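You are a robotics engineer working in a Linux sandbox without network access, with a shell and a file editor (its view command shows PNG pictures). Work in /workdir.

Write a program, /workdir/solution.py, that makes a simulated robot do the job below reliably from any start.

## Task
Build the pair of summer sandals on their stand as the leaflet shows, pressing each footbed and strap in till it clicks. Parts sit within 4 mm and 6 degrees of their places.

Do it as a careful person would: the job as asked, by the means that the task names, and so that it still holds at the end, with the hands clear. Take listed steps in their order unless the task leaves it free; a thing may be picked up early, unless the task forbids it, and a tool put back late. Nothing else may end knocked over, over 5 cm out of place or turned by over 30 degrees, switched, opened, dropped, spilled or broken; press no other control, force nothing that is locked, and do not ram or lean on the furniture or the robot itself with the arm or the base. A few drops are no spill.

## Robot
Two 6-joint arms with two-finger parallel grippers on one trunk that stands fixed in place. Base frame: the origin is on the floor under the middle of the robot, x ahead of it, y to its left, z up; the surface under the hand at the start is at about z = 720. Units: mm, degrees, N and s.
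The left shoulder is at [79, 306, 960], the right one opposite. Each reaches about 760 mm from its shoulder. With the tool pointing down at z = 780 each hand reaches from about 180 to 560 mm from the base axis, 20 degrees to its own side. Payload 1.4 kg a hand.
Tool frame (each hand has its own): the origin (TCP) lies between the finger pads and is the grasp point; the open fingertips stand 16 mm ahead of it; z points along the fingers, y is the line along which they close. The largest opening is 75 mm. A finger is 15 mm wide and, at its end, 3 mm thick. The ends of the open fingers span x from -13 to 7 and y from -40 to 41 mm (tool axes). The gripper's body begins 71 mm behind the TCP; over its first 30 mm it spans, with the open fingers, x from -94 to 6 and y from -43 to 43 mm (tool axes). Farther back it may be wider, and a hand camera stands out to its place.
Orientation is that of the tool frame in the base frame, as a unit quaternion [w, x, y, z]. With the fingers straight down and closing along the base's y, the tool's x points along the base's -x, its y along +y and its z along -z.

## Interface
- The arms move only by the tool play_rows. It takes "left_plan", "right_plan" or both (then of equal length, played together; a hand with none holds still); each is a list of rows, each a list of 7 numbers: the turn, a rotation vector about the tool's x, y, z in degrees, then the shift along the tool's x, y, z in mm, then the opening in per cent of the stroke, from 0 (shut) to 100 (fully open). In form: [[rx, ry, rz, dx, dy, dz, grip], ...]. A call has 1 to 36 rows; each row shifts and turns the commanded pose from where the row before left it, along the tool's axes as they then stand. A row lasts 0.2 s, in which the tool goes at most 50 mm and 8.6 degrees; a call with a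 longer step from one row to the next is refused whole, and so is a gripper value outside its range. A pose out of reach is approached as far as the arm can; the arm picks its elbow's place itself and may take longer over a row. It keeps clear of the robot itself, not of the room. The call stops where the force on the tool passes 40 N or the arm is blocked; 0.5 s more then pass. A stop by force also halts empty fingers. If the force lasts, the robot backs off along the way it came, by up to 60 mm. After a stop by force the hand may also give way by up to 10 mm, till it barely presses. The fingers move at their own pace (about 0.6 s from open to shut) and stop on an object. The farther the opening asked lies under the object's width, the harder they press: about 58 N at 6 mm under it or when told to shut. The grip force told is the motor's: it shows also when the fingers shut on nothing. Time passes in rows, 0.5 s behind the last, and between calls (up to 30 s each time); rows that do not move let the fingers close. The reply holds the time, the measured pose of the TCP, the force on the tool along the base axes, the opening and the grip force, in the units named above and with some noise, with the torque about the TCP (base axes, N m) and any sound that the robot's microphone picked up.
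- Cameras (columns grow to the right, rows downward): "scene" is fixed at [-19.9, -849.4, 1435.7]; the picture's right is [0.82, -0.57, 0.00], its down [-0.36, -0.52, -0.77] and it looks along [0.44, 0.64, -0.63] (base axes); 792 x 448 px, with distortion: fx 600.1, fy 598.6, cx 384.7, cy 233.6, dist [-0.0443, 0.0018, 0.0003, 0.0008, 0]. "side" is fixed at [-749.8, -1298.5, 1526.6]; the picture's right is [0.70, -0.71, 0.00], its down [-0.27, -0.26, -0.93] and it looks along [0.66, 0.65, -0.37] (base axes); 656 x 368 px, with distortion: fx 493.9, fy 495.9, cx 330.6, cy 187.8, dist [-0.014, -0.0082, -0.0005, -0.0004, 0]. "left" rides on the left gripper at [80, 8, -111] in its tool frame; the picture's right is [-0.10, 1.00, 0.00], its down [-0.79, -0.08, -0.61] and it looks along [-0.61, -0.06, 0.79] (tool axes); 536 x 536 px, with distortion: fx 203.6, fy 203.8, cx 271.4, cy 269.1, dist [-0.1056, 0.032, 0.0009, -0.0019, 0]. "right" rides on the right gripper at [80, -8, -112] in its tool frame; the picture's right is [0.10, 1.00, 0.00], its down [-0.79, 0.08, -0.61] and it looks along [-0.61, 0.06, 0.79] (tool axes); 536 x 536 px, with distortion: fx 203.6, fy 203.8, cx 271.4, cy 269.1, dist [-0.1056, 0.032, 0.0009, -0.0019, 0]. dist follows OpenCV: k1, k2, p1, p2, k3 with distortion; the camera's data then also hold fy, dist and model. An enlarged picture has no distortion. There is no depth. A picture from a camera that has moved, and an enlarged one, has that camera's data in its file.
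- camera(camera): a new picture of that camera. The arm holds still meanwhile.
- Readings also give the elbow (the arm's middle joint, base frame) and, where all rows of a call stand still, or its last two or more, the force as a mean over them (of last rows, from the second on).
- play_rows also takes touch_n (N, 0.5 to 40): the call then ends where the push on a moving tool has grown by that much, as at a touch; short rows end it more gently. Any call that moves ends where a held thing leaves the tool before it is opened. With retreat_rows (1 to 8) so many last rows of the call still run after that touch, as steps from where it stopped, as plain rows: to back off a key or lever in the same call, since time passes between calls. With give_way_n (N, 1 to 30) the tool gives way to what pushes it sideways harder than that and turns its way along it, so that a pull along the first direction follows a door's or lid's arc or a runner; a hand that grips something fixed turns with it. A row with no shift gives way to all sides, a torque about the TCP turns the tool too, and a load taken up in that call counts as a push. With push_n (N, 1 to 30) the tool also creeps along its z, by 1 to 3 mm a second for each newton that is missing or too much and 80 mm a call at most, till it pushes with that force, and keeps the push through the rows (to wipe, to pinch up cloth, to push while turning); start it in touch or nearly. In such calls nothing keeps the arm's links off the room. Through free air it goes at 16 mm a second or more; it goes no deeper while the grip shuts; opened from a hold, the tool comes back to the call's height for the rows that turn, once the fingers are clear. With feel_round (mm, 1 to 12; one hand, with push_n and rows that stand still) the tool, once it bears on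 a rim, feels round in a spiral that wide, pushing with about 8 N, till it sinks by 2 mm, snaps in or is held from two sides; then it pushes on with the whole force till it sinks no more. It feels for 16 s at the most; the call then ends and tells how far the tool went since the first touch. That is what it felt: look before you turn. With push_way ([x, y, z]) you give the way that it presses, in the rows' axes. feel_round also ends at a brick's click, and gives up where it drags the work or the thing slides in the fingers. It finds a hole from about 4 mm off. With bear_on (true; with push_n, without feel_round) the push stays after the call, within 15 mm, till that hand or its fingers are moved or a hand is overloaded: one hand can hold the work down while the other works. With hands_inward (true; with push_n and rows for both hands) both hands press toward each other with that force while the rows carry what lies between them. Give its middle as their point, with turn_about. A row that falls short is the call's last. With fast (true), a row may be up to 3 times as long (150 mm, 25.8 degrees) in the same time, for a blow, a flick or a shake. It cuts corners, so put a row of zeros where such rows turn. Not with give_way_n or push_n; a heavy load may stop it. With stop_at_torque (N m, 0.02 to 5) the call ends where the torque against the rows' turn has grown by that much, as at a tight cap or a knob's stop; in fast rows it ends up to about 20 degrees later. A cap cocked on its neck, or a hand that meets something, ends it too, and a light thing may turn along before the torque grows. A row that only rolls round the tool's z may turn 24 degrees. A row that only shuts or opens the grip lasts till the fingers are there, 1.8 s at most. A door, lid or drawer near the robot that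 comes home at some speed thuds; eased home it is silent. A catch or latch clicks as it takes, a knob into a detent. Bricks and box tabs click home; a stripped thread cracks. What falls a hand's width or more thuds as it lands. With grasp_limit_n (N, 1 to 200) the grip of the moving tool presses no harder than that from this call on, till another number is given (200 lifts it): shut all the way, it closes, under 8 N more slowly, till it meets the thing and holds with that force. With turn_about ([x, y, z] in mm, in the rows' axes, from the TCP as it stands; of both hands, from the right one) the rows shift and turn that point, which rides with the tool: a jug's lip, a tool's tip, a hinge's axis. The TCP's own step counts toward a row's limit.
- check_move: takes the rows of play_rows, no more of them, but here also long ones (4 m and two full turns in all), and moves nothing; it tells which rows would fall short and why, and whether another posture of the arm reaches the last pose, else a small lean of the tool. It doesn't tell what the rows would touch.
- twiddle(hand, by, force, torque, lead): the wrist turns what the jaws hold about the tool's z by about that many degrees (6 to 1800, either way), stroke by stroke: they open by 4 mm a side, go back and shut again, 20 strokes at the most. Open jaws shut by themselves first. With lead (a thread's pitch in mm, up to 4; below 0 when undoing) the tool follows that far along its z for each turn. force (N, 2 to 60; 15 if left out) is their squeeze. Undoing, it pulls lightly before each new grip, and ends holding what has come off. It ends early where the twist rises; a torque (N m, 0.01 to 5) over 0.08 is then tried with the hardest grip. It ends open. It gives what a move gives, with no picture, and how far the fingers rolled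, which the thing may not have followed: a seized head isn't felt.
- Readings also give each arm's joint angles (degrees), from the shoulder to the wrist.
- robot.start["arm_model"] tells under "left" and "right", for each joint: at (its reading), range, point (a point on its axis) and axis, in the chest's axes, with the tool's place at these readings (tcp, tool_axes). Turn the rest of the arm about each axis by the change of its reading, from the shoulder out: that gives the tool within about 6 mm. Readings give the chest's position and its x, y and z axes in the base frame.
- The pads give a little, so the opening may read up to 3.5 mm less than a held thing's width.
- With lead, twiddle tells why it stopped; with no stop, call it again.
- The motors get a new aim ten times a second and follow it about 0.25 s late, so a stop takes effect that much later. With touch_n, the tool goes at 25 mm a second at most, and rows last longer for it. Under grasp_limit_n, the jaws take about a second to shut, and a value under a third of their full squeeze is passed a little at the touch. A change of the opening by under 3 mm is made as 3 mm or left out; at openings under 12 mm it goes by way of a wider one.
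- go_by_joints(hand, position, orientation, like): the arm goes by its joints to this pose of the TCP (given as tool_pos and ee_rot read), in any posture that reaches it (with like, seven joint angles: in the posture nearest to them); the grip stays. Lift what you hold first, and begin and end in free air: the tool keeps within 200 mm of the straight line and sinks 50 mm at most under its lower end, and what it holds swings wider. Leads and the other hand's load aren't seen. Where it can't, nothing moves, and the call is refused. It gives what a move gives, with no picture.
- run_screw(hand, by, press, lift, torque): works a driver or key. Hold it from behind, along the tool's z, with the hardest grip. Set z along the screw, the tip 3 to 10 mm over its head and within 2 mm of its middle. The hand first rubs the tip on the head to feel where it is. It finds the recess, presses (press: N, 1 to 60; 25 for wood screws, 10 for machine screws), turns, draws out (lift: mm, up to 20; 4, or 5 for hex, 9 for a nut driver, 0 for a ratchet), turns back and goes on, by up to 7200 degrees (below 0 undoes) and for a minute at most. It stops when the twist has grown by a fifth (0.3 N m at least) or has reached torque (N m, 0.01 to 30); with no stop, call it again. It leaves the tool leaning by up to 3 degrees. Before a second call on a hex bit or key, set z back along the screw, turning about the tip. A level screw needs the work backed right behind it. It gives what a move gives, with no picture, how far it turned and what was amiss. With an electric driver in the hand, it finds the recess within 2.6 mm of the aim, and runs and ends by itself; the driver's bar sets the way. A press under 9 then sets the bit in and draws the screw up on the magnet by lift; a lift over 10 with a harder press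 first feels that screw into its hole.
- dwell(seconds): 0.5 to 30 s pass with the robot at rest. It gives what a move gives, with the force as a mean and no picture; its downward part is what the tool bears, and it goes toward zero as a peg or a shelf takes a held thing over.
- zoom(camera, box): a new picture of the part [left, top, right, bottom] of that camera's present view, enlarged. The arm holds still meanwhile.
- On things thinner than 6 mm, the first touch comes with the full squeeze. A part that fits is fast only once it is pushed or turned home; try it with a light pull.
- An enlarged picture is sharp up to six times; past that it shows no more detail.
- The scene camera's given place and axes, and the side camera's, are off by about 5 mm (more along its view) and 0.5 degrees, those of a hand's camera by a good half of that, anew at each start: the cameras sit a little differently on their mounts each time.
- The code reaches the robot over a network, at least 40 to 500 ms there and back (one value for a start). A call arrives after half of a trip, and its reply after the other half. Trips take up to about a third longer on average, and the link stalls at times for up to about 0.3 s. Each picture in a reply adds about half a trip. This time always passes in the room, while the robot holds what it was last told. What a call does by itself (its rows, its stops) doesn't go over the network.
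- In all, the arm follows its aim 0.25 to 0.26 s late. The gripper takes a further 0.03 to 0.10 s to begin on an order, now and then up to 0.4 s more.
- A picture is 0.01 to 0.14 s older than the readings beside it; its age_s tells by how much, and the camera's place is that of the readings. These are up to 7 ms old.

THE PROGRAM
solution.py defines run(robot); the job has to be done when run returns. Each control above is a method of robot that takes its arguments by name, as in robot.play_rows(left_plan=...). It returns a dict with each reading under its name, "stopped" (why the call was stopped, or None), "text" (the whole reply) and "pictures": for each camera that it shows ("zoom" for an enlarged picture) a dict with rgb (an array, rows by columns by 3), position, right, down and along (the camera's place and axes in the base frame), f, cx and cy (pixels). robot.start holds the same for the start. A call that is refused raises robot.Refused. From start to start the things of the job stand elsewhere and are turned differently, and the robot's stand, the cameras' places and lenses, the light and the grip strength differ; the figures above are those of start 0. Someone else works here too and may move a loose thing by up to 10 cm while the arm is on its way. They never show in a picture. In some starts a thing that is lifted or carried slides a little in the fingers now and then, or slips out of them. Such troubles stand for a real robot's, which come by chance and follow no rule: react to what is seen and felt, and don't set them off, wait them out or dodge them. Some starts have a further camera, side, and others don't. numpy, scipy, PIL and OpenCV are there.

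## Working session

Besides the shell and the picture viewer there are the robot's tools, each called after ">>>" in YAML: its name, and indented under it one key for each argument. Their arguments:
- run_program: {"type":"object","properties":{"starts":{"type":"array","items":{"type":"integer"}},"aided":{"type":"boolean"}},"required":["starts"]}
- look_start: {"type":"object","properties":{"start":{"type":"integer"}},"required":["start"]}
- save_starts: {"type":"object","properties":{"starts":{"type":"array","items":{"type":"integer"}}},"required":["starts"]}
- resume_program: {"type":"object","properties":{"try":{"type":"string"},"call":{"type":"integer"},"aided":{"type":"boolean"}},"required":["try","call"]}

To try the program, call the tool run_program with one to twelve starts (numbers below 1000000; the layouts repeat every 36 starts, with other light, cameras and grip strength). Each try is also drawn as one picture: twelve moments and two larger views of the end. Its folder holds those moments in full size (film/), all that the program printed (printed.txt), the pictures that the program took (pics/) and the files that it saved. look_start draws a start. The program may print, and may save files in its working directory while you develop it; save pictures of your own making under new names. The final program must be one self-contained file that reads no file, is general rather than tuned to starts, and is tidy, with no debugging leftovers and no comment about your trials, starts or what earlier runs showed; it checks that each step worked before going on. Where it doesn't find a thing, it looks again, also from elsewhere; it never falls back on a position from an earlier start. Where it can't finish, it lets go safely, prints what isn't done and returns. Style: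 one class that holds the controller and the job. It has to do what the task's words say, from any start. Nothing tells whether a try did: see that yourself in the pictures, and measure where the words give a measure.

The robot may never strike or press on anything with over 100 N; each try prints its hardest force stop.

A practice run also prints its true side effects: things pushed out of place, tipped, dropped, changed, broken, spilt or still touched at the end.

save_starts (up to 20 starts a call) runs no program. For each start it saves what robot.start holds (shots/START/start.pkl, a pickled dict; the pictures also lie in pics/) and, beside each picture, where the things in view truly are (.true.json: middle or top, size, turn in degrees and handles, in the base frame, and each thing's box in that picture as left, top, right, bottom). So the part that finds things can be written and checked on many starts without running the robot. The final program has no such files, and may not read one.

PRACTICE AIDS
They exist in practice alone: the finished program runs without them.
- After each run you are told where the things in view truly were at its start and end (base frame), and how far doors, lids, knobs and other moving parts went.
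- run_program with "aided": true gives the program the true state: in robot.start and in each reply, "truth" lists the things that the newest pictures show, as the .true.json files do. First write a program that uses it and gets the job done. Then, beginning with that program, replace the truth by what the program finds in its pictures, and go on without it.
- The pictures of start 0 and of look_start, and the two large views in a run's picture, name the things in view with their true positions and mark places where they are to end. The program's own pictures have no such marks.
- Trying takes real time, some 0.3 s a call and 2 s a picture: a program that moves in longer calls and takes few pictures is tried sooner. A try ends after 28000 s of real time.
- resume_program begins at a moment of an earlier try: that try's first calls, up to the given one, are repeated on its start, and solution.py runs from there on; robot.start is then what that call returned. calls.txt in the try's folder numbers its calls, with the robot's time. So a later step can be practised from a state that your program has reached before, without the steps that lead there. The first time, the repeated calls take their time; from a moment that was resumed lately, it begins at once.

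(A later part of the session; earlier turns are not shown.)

```bash
cd /workdir; cat > tab.py <<'E'
import json,glob,numpy as np,sys
def things(s):
    th={}
    for f in sorted(glob.glob(f'shots/{s}/pics/*.true.json')):
        for t in json.load(open(f))['things']:
            th[(t['name'],tuple(t['centre']))]=t
    return [th[k] for k in sorted(th)]
if __name__=='__main__':
  for s in range(36):
    T=things(s)
    st=[t for t in T if t['name']=='sandal stand'][0]
    out=[]
    for t in T:
        n=''.join(w[0] for w in t['name'].split())
        if n in('fs','tfb','l'): 
            if n=='l': out.append('leaflet(%d,%d,y%d)'%(t['centre'][0],t['centre'][1],t['yaw']))
            continue
        out.append('%s(%d,%d,y%d%s)'%(n,t['centre'][0],t['centre'][1],t['yaw'],',t%d'%t['tilt'] if t['tilt'] else ''))
    print(s,' '.join(out))
E
python3 tab.py; ls shots/*/pics/000_side.png | wc -l
```

```text
0 bis(300,-351,y-91) bis(307,158,y-91) lcp(476,112,y-91) lf(469,-436,y-91) rts(489,319,y-1) rts(507,-540,y-1,t114) rcp(470,-309,y-91) rf(478,238,y-91) ss(443,-98,y-91) wms(298,-478,y-91) wms(369,314,y-6,t90)
1 bis(322,195,y-89) bis(331,-315,y-89) lcp(492,154,y-89) lf(603,-527,y-4,t4) rts(436,-528,y104,t86) rts(538,365,y15,t90) rcp(500,-267,y-89) rf(490,280,y-89) ss(466,-57,y-89) wms(306,-484,y-73,t95) wms(307,320,y-131,t89)
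2 bis(259,171,y-90) bis(261,-339,y-90) lcp(429,127,y-90) lf(431,-421,y-90) rts(366,-504,y-155,t90) rts(438,334,y0) rcp(430,-294,y-90) rf(428,253,y-90) ss(400,-84,y-90) wms(258,298,y-90) wms(513,-606,y23,t90)
3 bis(370,-255,y-90) bis(370,255,y-90) lcp(540,210,y-90) lf(540,-337,y-90) rts(595,-486,y50,t96) rts(608,409,y-178,t90) rcp(540,-211,y-90) rf(540,337,y-90) ss(510,0,y-90) wms(344,425,y-143,t97) wms(458,-441,y72,t86)
4 bis(266,-267,y-90) bis(266,243,y-90) leaflet(702,50,y-93) lcp(436,199,y-90) lf(463,-416,y-5) rts(337,-431,y-16,t90) rts(376,414,y-167,t90) rcp(436,-222,y-90) rf(435,325,y-90) ss(406,-12,y-90) wms(242,376,y-178,t81) wms(256,-476,y-121,t86)
5 bis(311,-239,y-90) bis(311,271,y-90) lcp(481,227,y-90) lf(481,-321,y-90) rts(260,287,y90,t70) rts(429,-409,y-151,t90) rcp(481,-194,y-90) rf(480,353,y-90) ss(497,23,y180) wms(304,-409,y-12,t94) wms(307,368,y18,t90)
6 bis(326,218,y-90) bis(328,-292,y-90) lcp(497,174,y-90) lf(574,-367,y86) rts(506,382,y0) rts(563,-499,y15,t97) rcp(498,-247,y-90) rf(496,301,y-90) ss(467,-36,y-90) wms(349,367,y-1,t90) wms(461,-505,y177,t79)
7 bis(358,-249,y-91) bis(371,260,y-91) lcp(540,211,y-91) lf(526,-336,y-91) rts(555,419,y-1) rts(563,-481,y101,t91) rcp(529,-209,y-91) rf(543,338,y-91) ss(504,2,y-91) wms(374,387,y-91) wms(449,-474,y134,t86)
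8 bis(403,-303,y-91) bis(412,207,y-91) lcp(581,159,y-91) lf(576,-415,y88) rts(545,359,y-9,t90) rts(626,-528,y-25,t96) rcp(574,-262,y-91) rf(551,271,y-90) ss(548,-51,y-91) wms(378,364,y-121,t94) wms(409,-514,y108,t86)
9 bis(209,145,y-90) bis(212,-365,y-90) leaflet(660,-165,y-92) lcp(379,102,y-90) lf(383,-446,y-90) rts(208,-504,y-11,t80) rts(277,330,y-165,t106) rcp(382,-319,y-90) rf(379,228,y-90) ss(351,-109,y-90) wms(208,272,y-90) wms(413,-603,y48,t94)
10 bis(354,-270,y-90) bis(355,240,y-90) lcp(525,195,y-90) lf(524,-352,y-90) rts(535,403,y0) rts(621,-447,y-117,t78) rcp(524,-226,y-90) rf(592,328,y87) ss(495,-15,y-90) wms(355,-439,y167,t90) wms(421,412,y-7,t90)
11 bis(369,154,y-87) bis(393,-356,y-87) lcp(541,118,y-87) lf(567,-429,y-87) rts(541,325,y3) rts(627,-587,y-109,t90) rcp(561,-303,y-87) rf(534,244,y-87) ss(521,-94,y-87) wms(333,0,y-77,t99) wms(545,-583,y152,t90)
12 bis(261,-343,y-92) bis(276,167,y-92) lcp(444,117,y-92) lf(429,-430,y-92) rts(438,-578,y-84,t94) rts(460,325,y-2) rcp(432,-303,y-92) rf(448,244,y-92) ss(408,-92,y-92) wms(232,-571,y-39,t90) wms(260,277,y160,t82)
13 bis(351,-322,y-91) bis(363,188,y-91) lcp(532,139,y-91) lf(519,-408,y-91) rts(536,-529,y-85,t85) rts(598,362,y-153,t105) rcp(522,-282,y-91) rf(535,265,y-91) ss(497,-71,y-91) wms(314,311,y-41,t98) wms(334,-527,y-29,t90)
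14 bis(272,-343,y-91) bis(278,167,y-91) leaflet(712,-149,y-93) lcp(447,120,y-91) lf(441,-427,y-91) rts(394,-604,y-131,t90) rts(459,328,y-1) rcp(443,-301,y-91) rf(449,247,y-91) ss(415,-90,y-91) wms(230,329,y80,t79) wms(538,-543,y-95,t86)
15 bis(315,-302,y-92) bis(336,207,y-92) lcp(504,156,y-92) lf(482,-391,y-92) rts(437,-508,y-64,t91) rts(523,363,y-2) rcp(487,-265,y-92) rf(510,282,y-92) ss(466,-53,y-92) wms(314,-481,y-15,t95) wms(342,334,y-92)
16 bis(319,-306,y-90) bis(321,204,y-90) lcp(491,159,y-90) lf(489,-389,y-90) rts(485,-466,y20,t90) rts(501,366,y0) rcp(489,-262,y-90) rf(491,285,y-90) ss(460,-52,y-90) wms(324,394,y9,t77) wms(415,-559,y34,t90)
17 bis(244,-351,y-91) bis(250,159,y-91) leaflet(665,-100,y-90) lcp(419,112,y-91) lf(413,-435,y-91) rts(281,-571,y-166,t90) rts(431,319,y-1) rcp(414,-309,y-91) rf(488,233,y87) ss(387,-98,y-91) wms(251,286,y-91) wms(432,-534,y-20,t107)
18 bis(256,250,y-89) bis(265,-260,y-89) leaflet(707,40,y-92) lcp(427,209,y-89) lf(437,-339,y-89) rts(433,417,y1) rts(460,-468,y101,t86) rcp(435,-212,y-89) rf(461,336,y-91) ss(401,-2,y-89) wms(267,-483,y174,t90) wms(269,393,y6,t90)
19 bis(255,186,y-89) bis(260,-324,y-89) lcp(425,143,y-89) lf(431,-405,y-89) rts(433,350,y1) rts(465,-547,y-151,t90) rcp(429,-278,y-89) rf(424,269,y-89) ss(397,-68,y-89) wms(307,346,y32,t90) wms(346,-536,y13,t95)
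20 bis(237,-374,y-91) bis(243,136,y-91) lcp(412,89,y-91) lf(479,-467,y-97) rts(244,-588,y-179,t90) rts(410,327,y86,t83) rcp(408,-332,y-91) rf(414,216,y-91) ss(380,-121,y-91) wms(249,315,y-158,t98) wms(347,-597,y-176,t90)
21 bis(320,-355,y-90) bis(320,155,y-90) lcp(490,110,y-90) lf(490,-437,y-90) rts(448,331,y64,t91) rts(521,-612,y-29,t90) rcp(490,-311,y-90) rf(490,237,y-90) ss(460,-100,y-90) wms(312,250,y7,t81) wms(354,-581,y-2,t90)
22 bis(322,153,y-89) bis(328,-357,y-89) lcp(493,110,y-89) lf(498,-437,y-89) rts(501,318,y1) rts(578,-526,y17,t90) rcp(497,-310,y-89) rf(491,237,y-89) ss(428,-101,y89) wms(365,313,y35,t90) wms(416,-562,y159,t81)
23 bis(312,174,y-89) bis(323,-336,y-89) lcp(483,133,y-89) lf(495,-415,y-89) rts(463,-496,y151,t90) rts(488,340,y1) rcp(492,-288,y-89) rf(480,259,y-89) ss(457,-78,y-89) wms(300,-481,y-108,t93) wms(309,271,y163,t90)
24 bis(280,226,y-88) bis(294,-284,y-88) lcp(451,186,y-88) lf(466,-362,y-88) rts(290,-505,y-57,t100) rts(456,393,y2) rcp(463,-235,y-88) rf(448,312,y-88) ss(427,-25,y-88) wms(340,410,y11,t90) wms(395,-486,y100,t86)
25 bis(320,-255,y-90) bis(320,255,y-90) lcp(490,210,y-90) lf(490,-337,y-90) rts(398,438,y-12,t90) rts(409,-430,y67,t82) rcp(490,-211,y-90) rf(490,337,y-90) ss(460,0,y-90) wms(313,387,y163,t90) wms(502,-512,y100,t90)
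26 bis(322,134,y-89) bis(335,-376,y-89) lcp(493,94,y-89) lf(507,-454,y-89) rts(498,301,y1) rts(597,-587,y23,t96) rcp(504,-327,y-89) rf(490,220,y-89) ss(468,-118,y-89) wms(325,306,y22,t90) wms(351,-601,y-169,t90)
27 bis(370,-255,y-90) bis(370,255,y-90) lcp(540,210,y-90) lf(509,-502,y82) rts(515,444,y-167,t103) rts(558,-341,y-49,t90) rcp(540,-211,y-90) rf(540,337,y-90) ss(510,0,y-90) wms(356,417,y-118,t95) wms(397,-365,y-1,t90)
28 bis(270,-305,y-90) bis(270,205,y-90) lcp(475,154,y91) lf(440,-387,y-90) rts(350,389,y-159,t104) rts(411,-509,y-31,t98) rcp(440,-261,y-90) rf(440,287,y-90) ss(410,-50,y-90) wms(306,-494,y7,t105) wms(504,366,y-21,t90)
29 bis(323,154,y-88) bis(341,-356,y-88) lcp(494,115,y-88) lf(513,-432,y-88) rts(506,-607,y-177,t90) rts(594,368,y108,t94) rcp(509,-305,y-88) rf(490,242,y-88) ss(472,-96,y-88) wms(318,-551,y-132,t87) wms(318,281,y-88)
30 bis(270,-255,y-90) bis(270,255,y-90) leaflet(703,-86,y-91) lcp(485,205,y88) lf(440,-337,y-90) rts(216,408,y-62,t101) rts(350,-495,y-148,t90) rcp(440,-211,y-90) rf(440,337,y-90) ss(410,0,y-90) wms(338,420,y40,t91) wms(524,-470,y75,t91)
31 bis(375,-258,y-92) bis(391,251,y-92) lcp(559,201,y-92) lf(542,-346,y-92) rts(576,408,y-2) rts(612,-447,y-62,t83) rcp(546,-219,y-92) rf(564,328,y-92) ss(523,-8,y-92) wms(359,-478,y165,t80) wms(390,410,y150,t85)
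32 bis(320,-366,y-90) bis(322,144,y-90) lcp(492,99,y-90) lf(490,-448,y-90) rts(543,-536,y-170,t90) rts(588,334,y93,t83) rcp(490,-322,y-90) rf(493,226,y-90) ss(461,-111,y-90) wms(306,270,y174,t83) wms(318,-478,y83,t90)
33 bis(378,156,y-88) bis(395,-354,y-88) lcp(549,117,y-88) lf(567,-430,y-88) rts(552,325,y2) rts(647,-553,y-23,t98) rcp(563,-304,y-88) rf(545,244,y-88) ss(526,-94,y-88) wms(344,292,y156,t81) wms(415,-539,y-27,t99)
34 bis(220,-355,y-90) bis(220,155,y-90) lcp(390,110,y-90) lf(390,-437,y-90) rts(339,-599,y-60,t90) rts(400,318,y0) rcp(390,-311,y-90) rf(386,241,y89) ss(360,-100,y-90) wms(255,350,y-180,t94) wms(475,-586,y15,t90)
35 bis(356,206,y-89) bis(363,-304,y-89) lcp(527,164,y-89) lf(534,-383,y-89) rts(550,366,y-14,t90) rts(570,-558,y109,t90) rcp(533,-257,y-89) rf(525,291,y-89) ss(500,-47,y-89) wms(391,386,y151,t101) wms(466,-512,y103,t87)
36
```

```bash
cd /workdir; python3 -c "
from PIL import Image
import numpy as np
ims=[Image.open(f'shots/{s}/pics/000_scene.png') for s in range(36)]
print(set(i.size for i in ims))
for k in range(3):
    W=Image.new('RGB',(3*640,4*362))
    for j in range(12):
        W.paste(ims[k*12+j].resize((640,362)),((j%3)*640,(j//3)*362))
    W.save(f'/tmp/m{k}.png')
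import pickle
for s in range(36):
    d=pickle.load(open(f'shots/{s}/start.pkl','rb'))
    p=d['pictures']
    print(s,p['scene']['position'],p['scene']['f'],p['scene']['rgb'].shape,p['side']['position'],p['left']['f'],p['left']['rgb'].shape,d['left_tool_pos'],d['right_tool_pos'],d['chest position'])
"
```

```text
{(792, 448)}
0 [ -19.9 -849.4 1435.7] 600.1 (448, 792, 3) [ -749.8 -1298.5  1526.6] 203.6 (536, 536, 3) [299.4, 395.7, 969.3] [310.8, -242.6, 972.4] [-0.1, 0.1, 960.0]
1 [ 750.1  678.9 1519.4] 474.2 (448, 792, 3) [   80.4 -1126.   1084.6] 203.6 (536, 536, 3) [291.3, 415.5, 988.3] [357.3, -292.7, 947.9] [-0.1, -0.1, 959.9]
2 [-299.8  530.6 1527.8] 600.1 (448, 792, 3) [   67.8 -1143.7  1104.1] 203.6 (536, 536, 3) [382.0, 435.7, 948.3] [279.7, -278.3, 1001.8] [0.1, -0.0, 959.9]
3 [-134.4 1124.3 2180.5] 600.1 (448, 792, 3) [ -83.3  871.4 1141.3] 203.6 (536, 536, 3) [345.0, 502.8, 948.7] [247.6, -479.7, 994.5] [-0.1, -0.2, 960.1]
4 [1137.8 -394.6 1922.9] 600.1 (448, 792, 3) [ 178.7  917.4 1160.1] 203.6 (536, 536, 3) [314.9, 110.3, 982.5] [289.5, -166.8, 988.2] [-0.1, -0.1, 959.9]
5 [  82.  -715.1 1468.1] 517.5 (448, 792, 3) [ -178.9 -1577.8  1252.8] 203.6 (536, 536, 3) [264.0, 71.3, 976.0] [297.7, -151.1, 1006.6] [-0.0, -0.1, 959.9]
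6 [ 909.5 -690.9 1491.9] 428.5 (448, 792, 3) [-515.7 1352.3 1530.5] 203.6 (536, 536, 3) [359.1, 478.0, 948.5] [286.8, -566.3, 948.4] [0.0, 0.1, 960.1]
7 [1172.3  119.7 1533.7] 566.3 (448, 792, 3) [ 198.6  913.2 1088. ] 203.6 (536, 536, 3) [272.5, 446.9, 1015.8] [249.3, -477.9, 1003.4] [-0.0, 0.1, 960.0]
8 [1150.1  255.3 1621.8] 524.0 (448, 792, 3) [  279.7 -1045.1  1149.1] 203.6 (536, 536, 3) [364.2, 475.9, 948.1] [311.9, -241.8, 1005.4] [0.1, -0.1, 959.9]
9 [-312.1 -889.6 1916.6] 600.1 (448, 792, 3) [1126.4 -524.6 1321.4] 203.6 (536, 536, 3) [274.0, -1.5, 948.8] [291.2, -329.8, 948.1] [0.0, -0.1, 960.0]
10 [ 950.7  707.1 1419.2] 525.5 (448, 792, 3) [ -195.3 -1174.3  1327.5] 203.6 (536, 536, 3) [348.7, 498.2, 949.3] [342.6, -192.1, 947.9] [0.0, 0.1, 960.1]
11 [ 832.5 -669.7 1707.9] 389.5 (448, 792, 3) [  -98.9 -1390.5  1128.3] 203.6 (536, 536, 3) [379.3, 448.1, 947.0] [313.1, -294.3, 948.2] [-0.1, -0.2, 960.0]
12 [-318.1 -740.8 1391.4] 502.5 (448, 792, 3) [ 415.9  859.  1093.6] 203.6 (536, 536, 3) [302.7, 388.9, 972.2] [299.2, -256.3, 999.1] [-0.3, 0.1, 960.0]
13 [ 928.6 -638.4 1540.2] 465.0 (448, 792, 3) [ -56.  1125.8 1237.4] 203.6 (536, 536, 3) [270.1, 43.6, 948.8] [222.0, -500.0, 993.2] [-0.1, -0.1, 959.8]
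14 [-764.1 1298.2 2328.5] 600.1 (448, 792, 3) [ -65.8 1193.3 1105.6] 203.6 (536, 536, 3) [387.8, 425.4, 943.5] [336.1, -359.3, 948.1] [-0.1, 0.0, 960.1]
15 [-154.2 -684.4 1978.2] 576.8 (448, 792, 3) [  73.6 -983.9 1092.1] 203.6 (536, 536, 3) [367.8, 469.3, 947.6] [285.2, -172.8, 1018.3] [-0.1, -0.0, 959.9]
16 [1106.5 -388.1 1546.9] 586.7 (448, 792, 3) [  40.3  886.8 1072. ] 203.6 (536, 536, 3) [365.8, 472.9, 947.8] [281.0, -574.7, 949.3] [-0.0, -0.0, 959.9]
17 [-352.6  648.3 1812. ] 600.1 (448, 792, 3) [  13.1 -997.5 1203.6] 203.6 (536, 536, 3) [392.8, 412.5, 944.8] [346.5, -357.1, 968.4] [-0.0, 0.1, 960.0]
18 [1191.7  141.3 1880.3] 600.1 (448, 792, 3) [ 192.1  894.9 1048.3] 203.6 (536, 536, 3) [314.6, 109.7, 948.6] [302.1, -551.5, 947.5] [0.0, -0.0, 959.8]
19 [  83.6 -922.4 1452.4] 496.1 (448, 792, 3) [ -295.  -1673.9  1413.6] 203.6 (536, 536, 3) [378.2, 444.2, 946.7] [312.3, -241.0, 1021.4] [0.1, -0.2, 960.1]
20 [ 971.4 -117.5 1639.4] 550.0 (448, 792, 3) [  142.4 -1046.9  1248.1] 203.6 (536, 536, 3) [397.9, 393.7, 942.4] [306.8, -399.5, 1031.6] [-0.1, -0.0, 960.0]
21 [-452.2 -944.4 1687.9] 600.1 (448, 792, 3) [   84.9 -1123.2  1055.1] 203.6 (536, 536, 3) [301.5, 391.6, 975.0] [331.9, -355.1, 996.0] [-0.2, -0.0, 960.0]
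22 [ 191.2 -957.4 1399.2] 490.7 (448, 792, 3) [ -164.9 -1742.2  1199.6] 203.6 (536, 536, 3) [382.7, 438.8, 947.8] [324.8, -224.4, 994.9] [-0.2, -0.0, 959.9]
23 [    4.4 -1129.1  1610.2] 600.1 (448, 792, 3) [ -379.1 -2031.   1629.2] 203.6 (536, 536, 3) [373.4, 451.9, 948.9] [335.1, -208.5, 978.3] [0.1, -0.0, 959.9]
24 [-251.5  944.5 2217.6] 600.1 (448, 792, 3) [ -102.8 -1283.6  1162.6] 203.6 (536, 536, 3) [363.1, 477.0, 948.6] [229.9, -493.8, 1007.0] [-0.2, -0.1, 959.8]
25 [1213.2 -208.8 1478.5] 600.1 (448, 792, 3) [-306.7  719.3 1134.2] 203.6 (536, 536, 3) [343.2, 503.5, 948.8] [248.9, -477.9, 975.6] [-0.2, 0.1, 960.1]
26 [1132.1  409.1 1435.2] 599.8 (448, 792, 3) [  -78.4 -1009.9  1241.6] 203.6 (536, 536, 3) [386.4, 426.0, 946.5] [352.0, -295.2, 948.0] [-0.1, 0.1, 960.2]
27 [-104.2  572.5 2034.8] 600.1 (448, 792, 3) [ 183.1  899.6 1275.9] 203.6 (536, 536, 3) [305.3, 135.0, 976.0] [254.6, -467.1, 1016.0] [-0.0, 0.0, 959.8]
28 [-133.4  830.9 1830. ] 600.1 (448, 792, 3) [  -58.7 -1250.1  1395.8] 203.6 (536, 536, 3) [372.2, 462.4, 947.8] [274.1, -191.0, 1024.7] [-0.1, -0.2, 960.0]
29 [ 130.  -963.6 1416.9] 494.0 (448, 792, 3) [ -290.  -1708.1  1287.2] 203.6 (536, 536, 3) [298.5, 401.9, 973.8] [302.1, -253.2, 995.7] [0.0, 0.0, 959.9]
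30 [-160.1  781.6 1954.9] 600.1 (448, 792, 3) [  112.3 -1045.6  1058.2] 203.6 (536, 536, 3) [353.3, 490.5, 948.2] [359.3, -163.2, 947.8] [0.1, -0.2, 960.0]
31 [1254.4  167.  1963.5] 600.1 (448, 792, 3) [-107.5 -833.6 1181.9] 203.6 (536, 536, 3) [343.9, 502.2, 947.7] [309.1, -546.2, 948.2] [-0.0, 0.1, 959.9]
32 [-407.  -912.5 2268.6] 600.1 (448, 792, 3) [  208.5 -1028.9  1223.9] 203.6 (536, 536, 3) [380.8, 438.6, 947.4] [312.4, -243.5, 948.4] [0.1, 0.2, 959.9]
33 [-302.5  771.8 1763.1] 600.1 (448, 792, 3) [ -443.8 -2159.9  1363.3] 203.6 (536, 536, 3) [374.7, 450.2, 946.8] [262.6, -587.2, 949.2] [0.1, -0.1, 959.9]
34 [1038.  -416.3 1540.4] 529.5 (448, 792, 3) [  -96.5 -1057.9  1192.3] 203.6 (536, 536, 3) [310.2, 370.5, 945.9] [315.2, -382.9, 968.8] [-0.0, 0.0, 959.9]
35 [1094.3 -482.8 1587.9] 499.1 (448, 792, 3) [ 126.9 -999.1 1300.4] 203.6 (536, 536, 3) [364.0, 469.4, 948.8] [313.1, -239.9, 1018.5] [0.1, -0.0, 960.1]
```

View /tmp/m0.png

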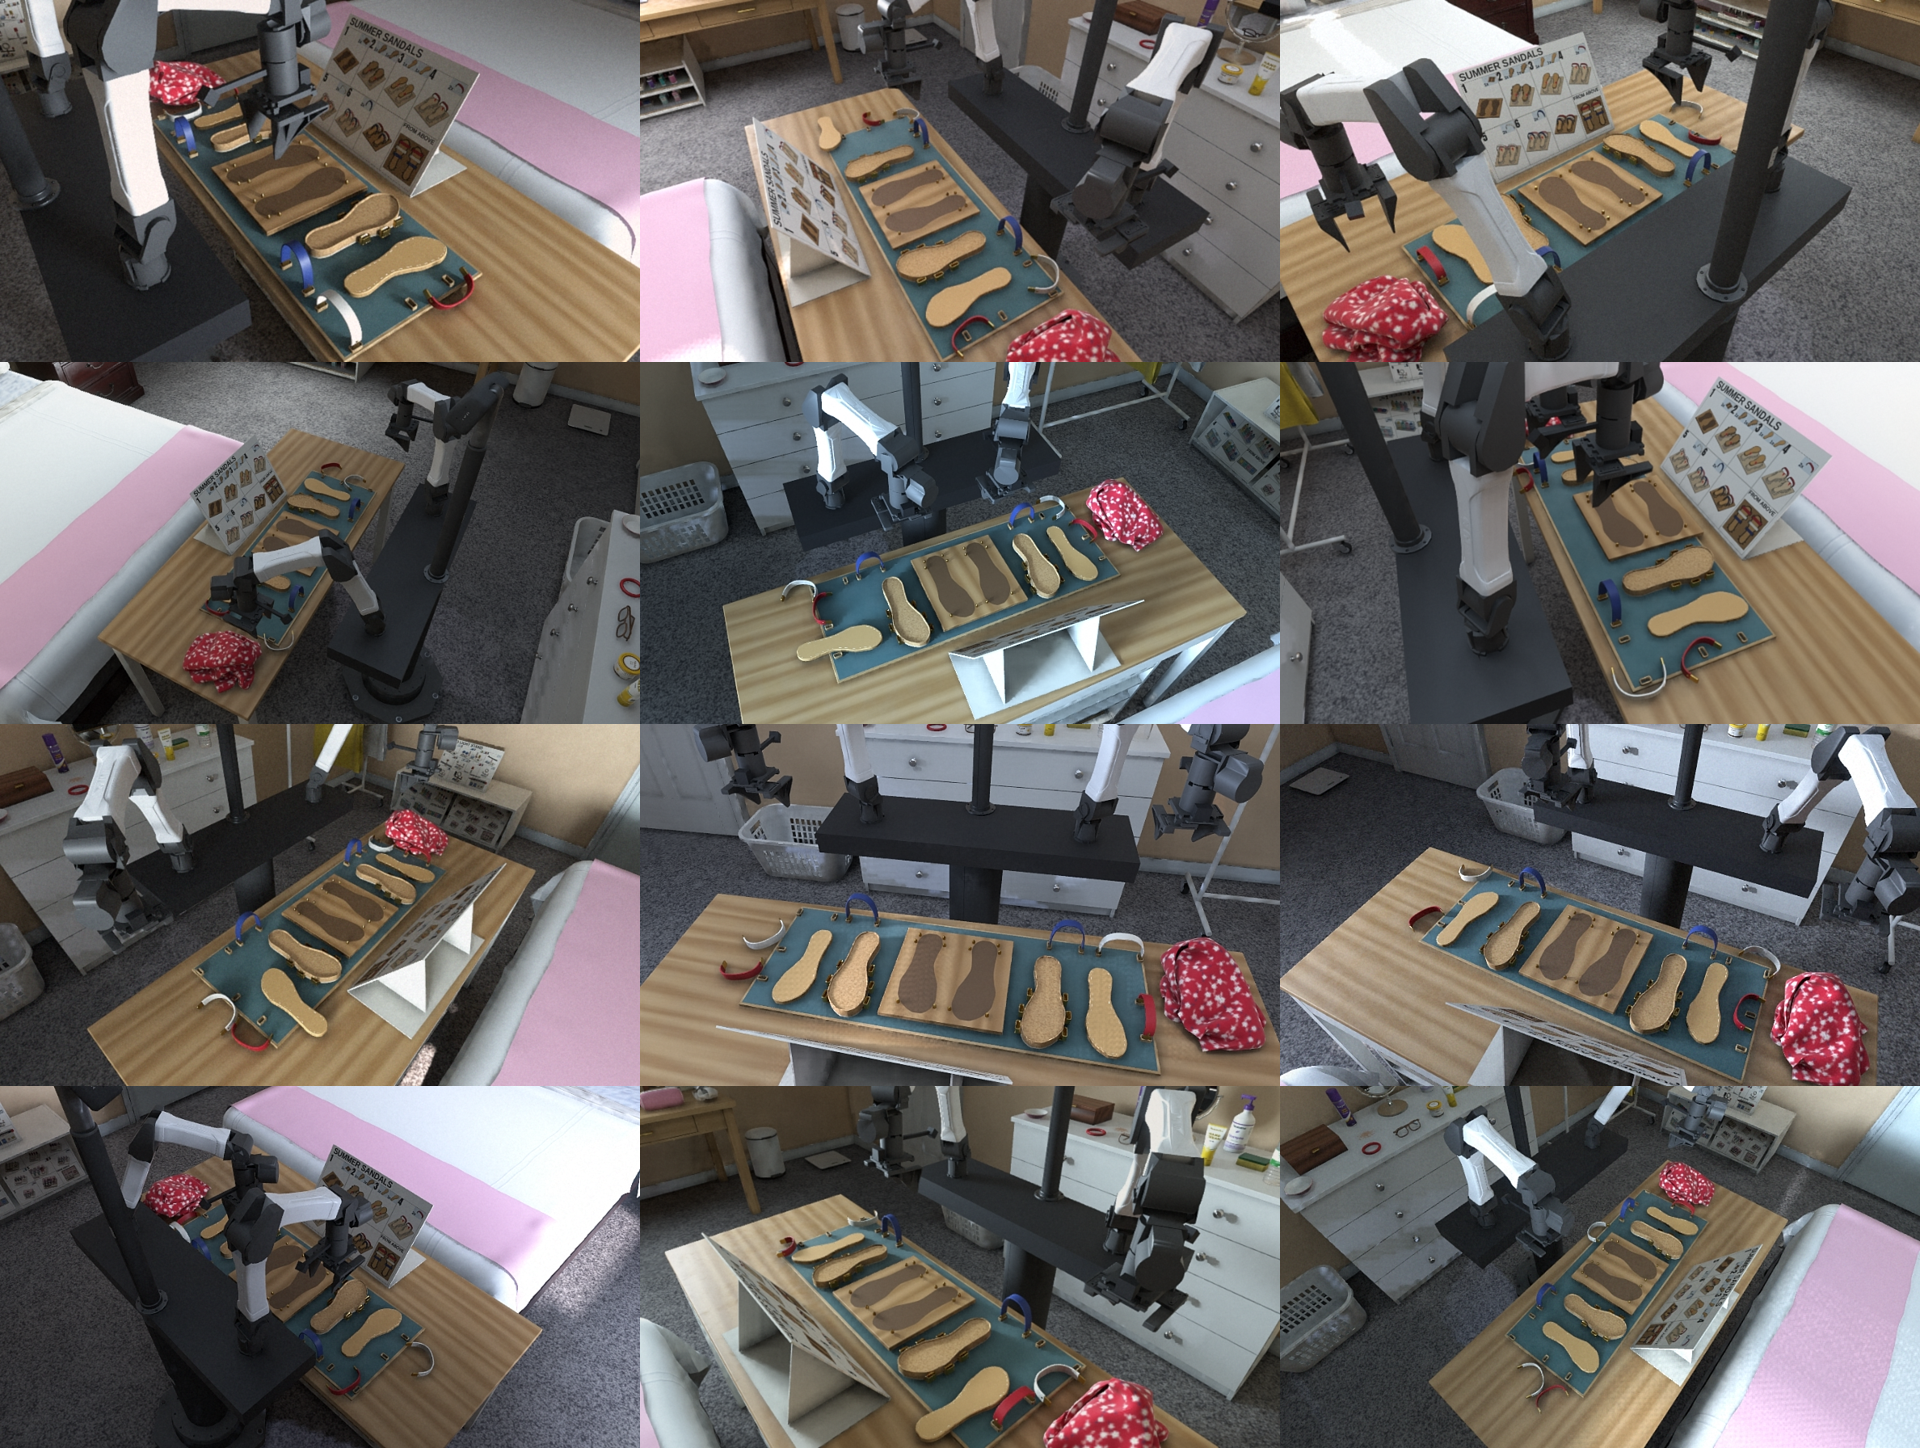

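```bash
cd /workdir; cat > solution.py <<'E'
import numpy as np
def run(robot):
    import time
    t=time.time()
    for cam,box in [('scene',[395,10,585,245]),('scene',[400,10,500,110]),('scene',[480,40,580,140]),('scene',[390,90,490,190]),('scene',[460,130,560,230]),
        ('scene',[370,230,510,330]),('scene',[335,285,455,440]),('scene',[490,310,610,400]),('scene',[255,170,450,300]),('scene',[420,280,560,380]),
        ('right',[60,110,270,320]),('right',[200,180,290,310]),('right',[265,160,400,300]),('right',[230,290,400,440]),('left',[0,360,190,500])]:
        r=robot.zoom(camera=cam,box=box)
        p=r['pictures']
        print({k:{kk:(vv if kk!='rgb' else vv.shape) for kk,vv in v.items()} for k,v in p.items()})
        print(r['text'])
    print(time.time()-t)
E
```

```text
(no output)
```

>>> run_program:
  starts: [0]
  aided: true

```text
start 0: the program ran to its end; ended at 2 s after 15 calls; force stops 0; side effects: none; picture: runs/004_start0/film.png
truly, at the start (base frame, mm): sandal stand middle [443.0, -98.0, 740.0], turned -91.0 degrees; left cork platform middle [476.0, 112.0, 741.0], turned -91.0 degrees; right cork platform middle [470.0, -309.0, 741.0], turned -91.0 degrees; left footbed middle [469.0, -436.0, 735.0], turned -91.0 degrees; red toe strap middle [507.0, -540.0, 740.0], turned -1.0 degrees; white middle strap middle [369.0, 314.0, 739.0], turned -6.0 degrees; blue instep strap middle [300.0, -351.0, 773.0], turned -91.0 degrees; right footbed middle [478.0, 238.0, 735.0], turned -91.0 degrees; red toe strap middle [489.0, 319.0, 755.0], turned -1.0 degrees; white middle strap middle [298.0, -478.0, 763.0], turned -91.0 degrees; blue instep strap middle [307.0, 158.0, 773.0], turned -91.0 degrees; floral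 shorts middle [409.0, 469.0, 754.0], its own corners (two of the hem, then the upper outer ends) [[399.0, 423.0, 721.0], [528.0, 432.0, 721.0], [528.0, 536.0, 725.0], [379.0, 562.0, 722.0]], the middle of its top edge [485.0, 489.0, 721.0], 18% lying open; teal felt board middle [438.0, -98.0, 728.0], turned -91.0 degrees
truly, at the end (base frame, mm): sandal stand middle [443.0, -98.0, 740.0], turned -91.0 degrees; left cork platform middle [476.0, 112.0, 741.0], turned -91.0 degrees; right cork platform middle [470.0, -309.0, 741.0], turned -91.0 degrees; left footbed middle [469.0, -436.0, 735.0], turned -91.0 degrees; red toe strap middle [507.0, -540.0, 740.0], turned -1.0 degrees; white middle strap middle [369.0, 314.0, 739.0], turned -6.0 degrees; blue instep strap middle [300.0, -351.0, 773.0], turned -91.0 degrees; right footbed middle [478.0, 238.0, 735.0], turned -91.0 degrees; red toe strap middle [489.0, 319.0, 755.0], turned -1.0 degrees; white middle strap middle [298.0, -478.0, 763.0], turned -91.0 degrees; blue instep strap middle [307.0, 158.0, 773.0], turned -91.0 degrees; floral shorts middle [409.0, 469.0, 754.0], its own corners (two of the hem, then the upper outer ends) [[399.0, 423.0, 721.0], [528.0, 432.0, 721.0], [528.0, 536.0, 725.0], [379.0, 562.0, 722.0]], the middle of its top edge [485.0, 489.0, 721.0], 18% lying open; teal felt board middle [438.0, -98.0, 728.0], turned -91.0 degrees
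m': {'position': array([ -19.9, -849.4, 1435.7]), 'right': array([ 0.8229, -0.5682,  0.    ]), 'down': array([-0.3591, -0.5202, -0.7749]), 'along': array([ 0.4403,  0.6377, -0.6321]), 'f': 2928.8, 'cx': -415.9, 'cy': -374.5, 'age_s': 0.023, 'rgb': (447, 792, 3)}}
4.88 times; it has an f, cx and cy of its own
{'zoom': {'position': array([ -19.9, -849.4, 1435.7]), 'right': array([ 0.8229, -0.5682,  0.    ]), 'down': array([-0.3591, -0.5202, -0.7749]), 'along': array([ 0.4403,  0.6377, -0.6321]), 'f': 2052.1, 'cx': 506.6, 'cy': 218.7, 'age_s': 0.02, 'rgb': (447, 792, 3)}}
3.42 times; it has an f, cx and cy of its own
{'zoom': {'position': array([ -19.9, -849.4, 1435.7]), 'right': array([ 0.8229, -0.5682,  0.    ]), 'down': array([-0.3591, -0.5202, -0.7749]), 'along': array([ 0.4403,  0.6377, -0.6321]), 'f': 2653.0, 'cx': -71.9, 'cy': -205.7, 'age_s': 0.016, 'rgb': (447, 792, 3)}}
4.42 times; it has an f, cx and cy of its own
{'zoom': {'position': array([ 231.3, -249.8, 1083.5]), 'right': array([-0.095 ,  0.9954,  0.0024]), 'down': array([0.7895, 0.0738, 0.6094]), 'along': array([ 0.6064,  0.0598, -0.7928]), 'f': 477.9, 'cx': 538.6, 'cy': 406.8, 'age_s': 0.029, 'rgb': (536, 536, 3)}}
2.35 times; it has an f, cx and cy of its own
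{'zoom': {'position': array([ 231.3, -249.8, 1083.5]), 'right': array([-0.095 ,  0.9954,  0.0024]), 'down': array([0.7895, 0.0738, 0.6094]), 'along': array([ 0.6064,  0.0598, -0.7928]), 'f': 817.8, 'cx': 377.4, 'cy': 369.3, 'age_s': 0.025, 'rgb': (536, 536, 3)}}
4.02 times; it has an f, cx and cy of its own
{'zoom': {'position': array([ 231.3, -249.8, 1083.5]), 'right': array([-0.095 ,  0.9954,  0.0024]), 'down': array([0.7895, 0.0738, 0.6094]), 'along': array([ 0.6064,  0.0598, -0.7928]), 'f': 731.3, 'cx': 31.2, 'cy': 420.2, 'age_s': 0.045, 'rgb': (536, 536, 3)}}
3.59 times; it has an f, cx and cy of its own
{'zoom': {'position': array([ 231.3, -249.8, 1083.5]), 'right': array([-0.095 ,  0.9954,  0.0024]), 'down': array([0.7895, 0.0738, 0.6094]), 'along': array([ 0.6064,  0.0598, -0.7928]), 'f': 590.2, 'cx': 127.0, 'cy': -32.5, 'age_s': 0.041, 'rgb': (536, 536, 3)}}
2.90 times; it has an f, cx and cy of its own
{'zoom': {'position': array([ 221. ,  402.6, 1079.7]), 'right': array([0.0976, 0.9952, 0.0094]), 'down': array([ 0.7914, -0.0833,  0.6056]), 'along': array([ 0.6035, -0.0517, -0.7957]), 'f': 528.4, 'cx': 754.0, 'cy': -180.0, 'age_s': 0.034, 'rgb': (536, 536, 3)}}
2.60 times; it has an f, cx and cy of its own
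10.128252029418945
```

```bash
cd /workdir; ls runs runs/004_start0 runs/004_start0/pics; cat runs/004_start0/calls.txt; python3 -c "
from PIL import Image
import glob
fs=sorted(glob.glob('runs/004_start0/pics/*zoom*.png'))
print(fs)
W=Image.new('RGB',(792*2,448*2))
for j,f in enumerate(fs[1:5]): W.paste(Image.open(f),((j%2)*792,(j//2)*448))
W.save('/tmp/a.png')
W=Image.new('RGB',(792*2,448*3))
for j,f in enumerate(fs[5:10]+fs[:1]): W.paste(Image.open(f),((j%2)*792,(j//2)*448))
W.save('/tmp/b.png')
W=Image.new('RGB',(536*3,536*2))
for j,f in enumerate(fs[10:]): W.paste(Image.open(f),((j%3)*536,(j//3)*536))
W.save('/tmp/c.png')
"
```

```text
runs:
002_start1
004_start0

runs/004_start0:
calls.txt
film
film.png
pics
printed.txt
solution.py

runs/004_start0/pics:
000_left.json
000_left.png
000_right.json
000_right.png
000_scene.json
000_scene.png
000_side.json
000_side.png
001_zoom.json
001_zoom.png
002_zoom.json
002_zoom.png
003_zoom.json
003_zoom.png
004_zoom.json
004_zoom.png
005_zoom.json
005_zoom.png
006_zoom.json
006_zoom.png
007_zoom.json
007_zoom.png
008_zoom.json
008_zoom.png
009_zoom.json
009_zoom.png
010_zoom.json
010_zoom.png
011_zoom.json
011_zoom.png
012_zoom.json
012_zoom.png
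013_zoom.json
013_zoom.png
014_zoom.json
014_zoom.png
015_zoom.json
015_zoom.png
1 0.1 s zoom
2 0.2 s zoom
3 0.3 s zoom
4 0.5 s zoom
5 0.6 s zoom
6 0.7 s zoom
7 0.9 s zoom
8 1.0 s zoom
9 1.1 s zoom
10 1.3 s zoom
11 1.6 s zoom
12 1.8 s zoom
13 1.9 s zoom
14 2.0 s zoom
15 2.1 s zoom
['runs/004_start0/pics/001_zoom.png', 'runs/004_start0/pics/002_zoom.png', 'runs/004_start0/pics/003_zoom.png', 'runs/004_start0/pics/004_zoom.png', 'runs/004_start0/pics/005_zoom.png', 'runs/004_start0/pics/006_zoom.png', 'runs/004_start0/pics/007_zoom.png', 'runs/004_start0/pics/008_zoom.png', 'runs/004_start0/pics/009_zoom.png', 'runs/004_start0/pics/010_zoom.png', 'runs/004_start0/pics/011_zoom.png', 'runs/004_start0/pics/012_zoom.png', 'runs/004_start0/pics/013_zoom.png', 'runs/004_start0/pics/014_zoom.png', 'runs/004_start0/pics/015_zoom.png']
```

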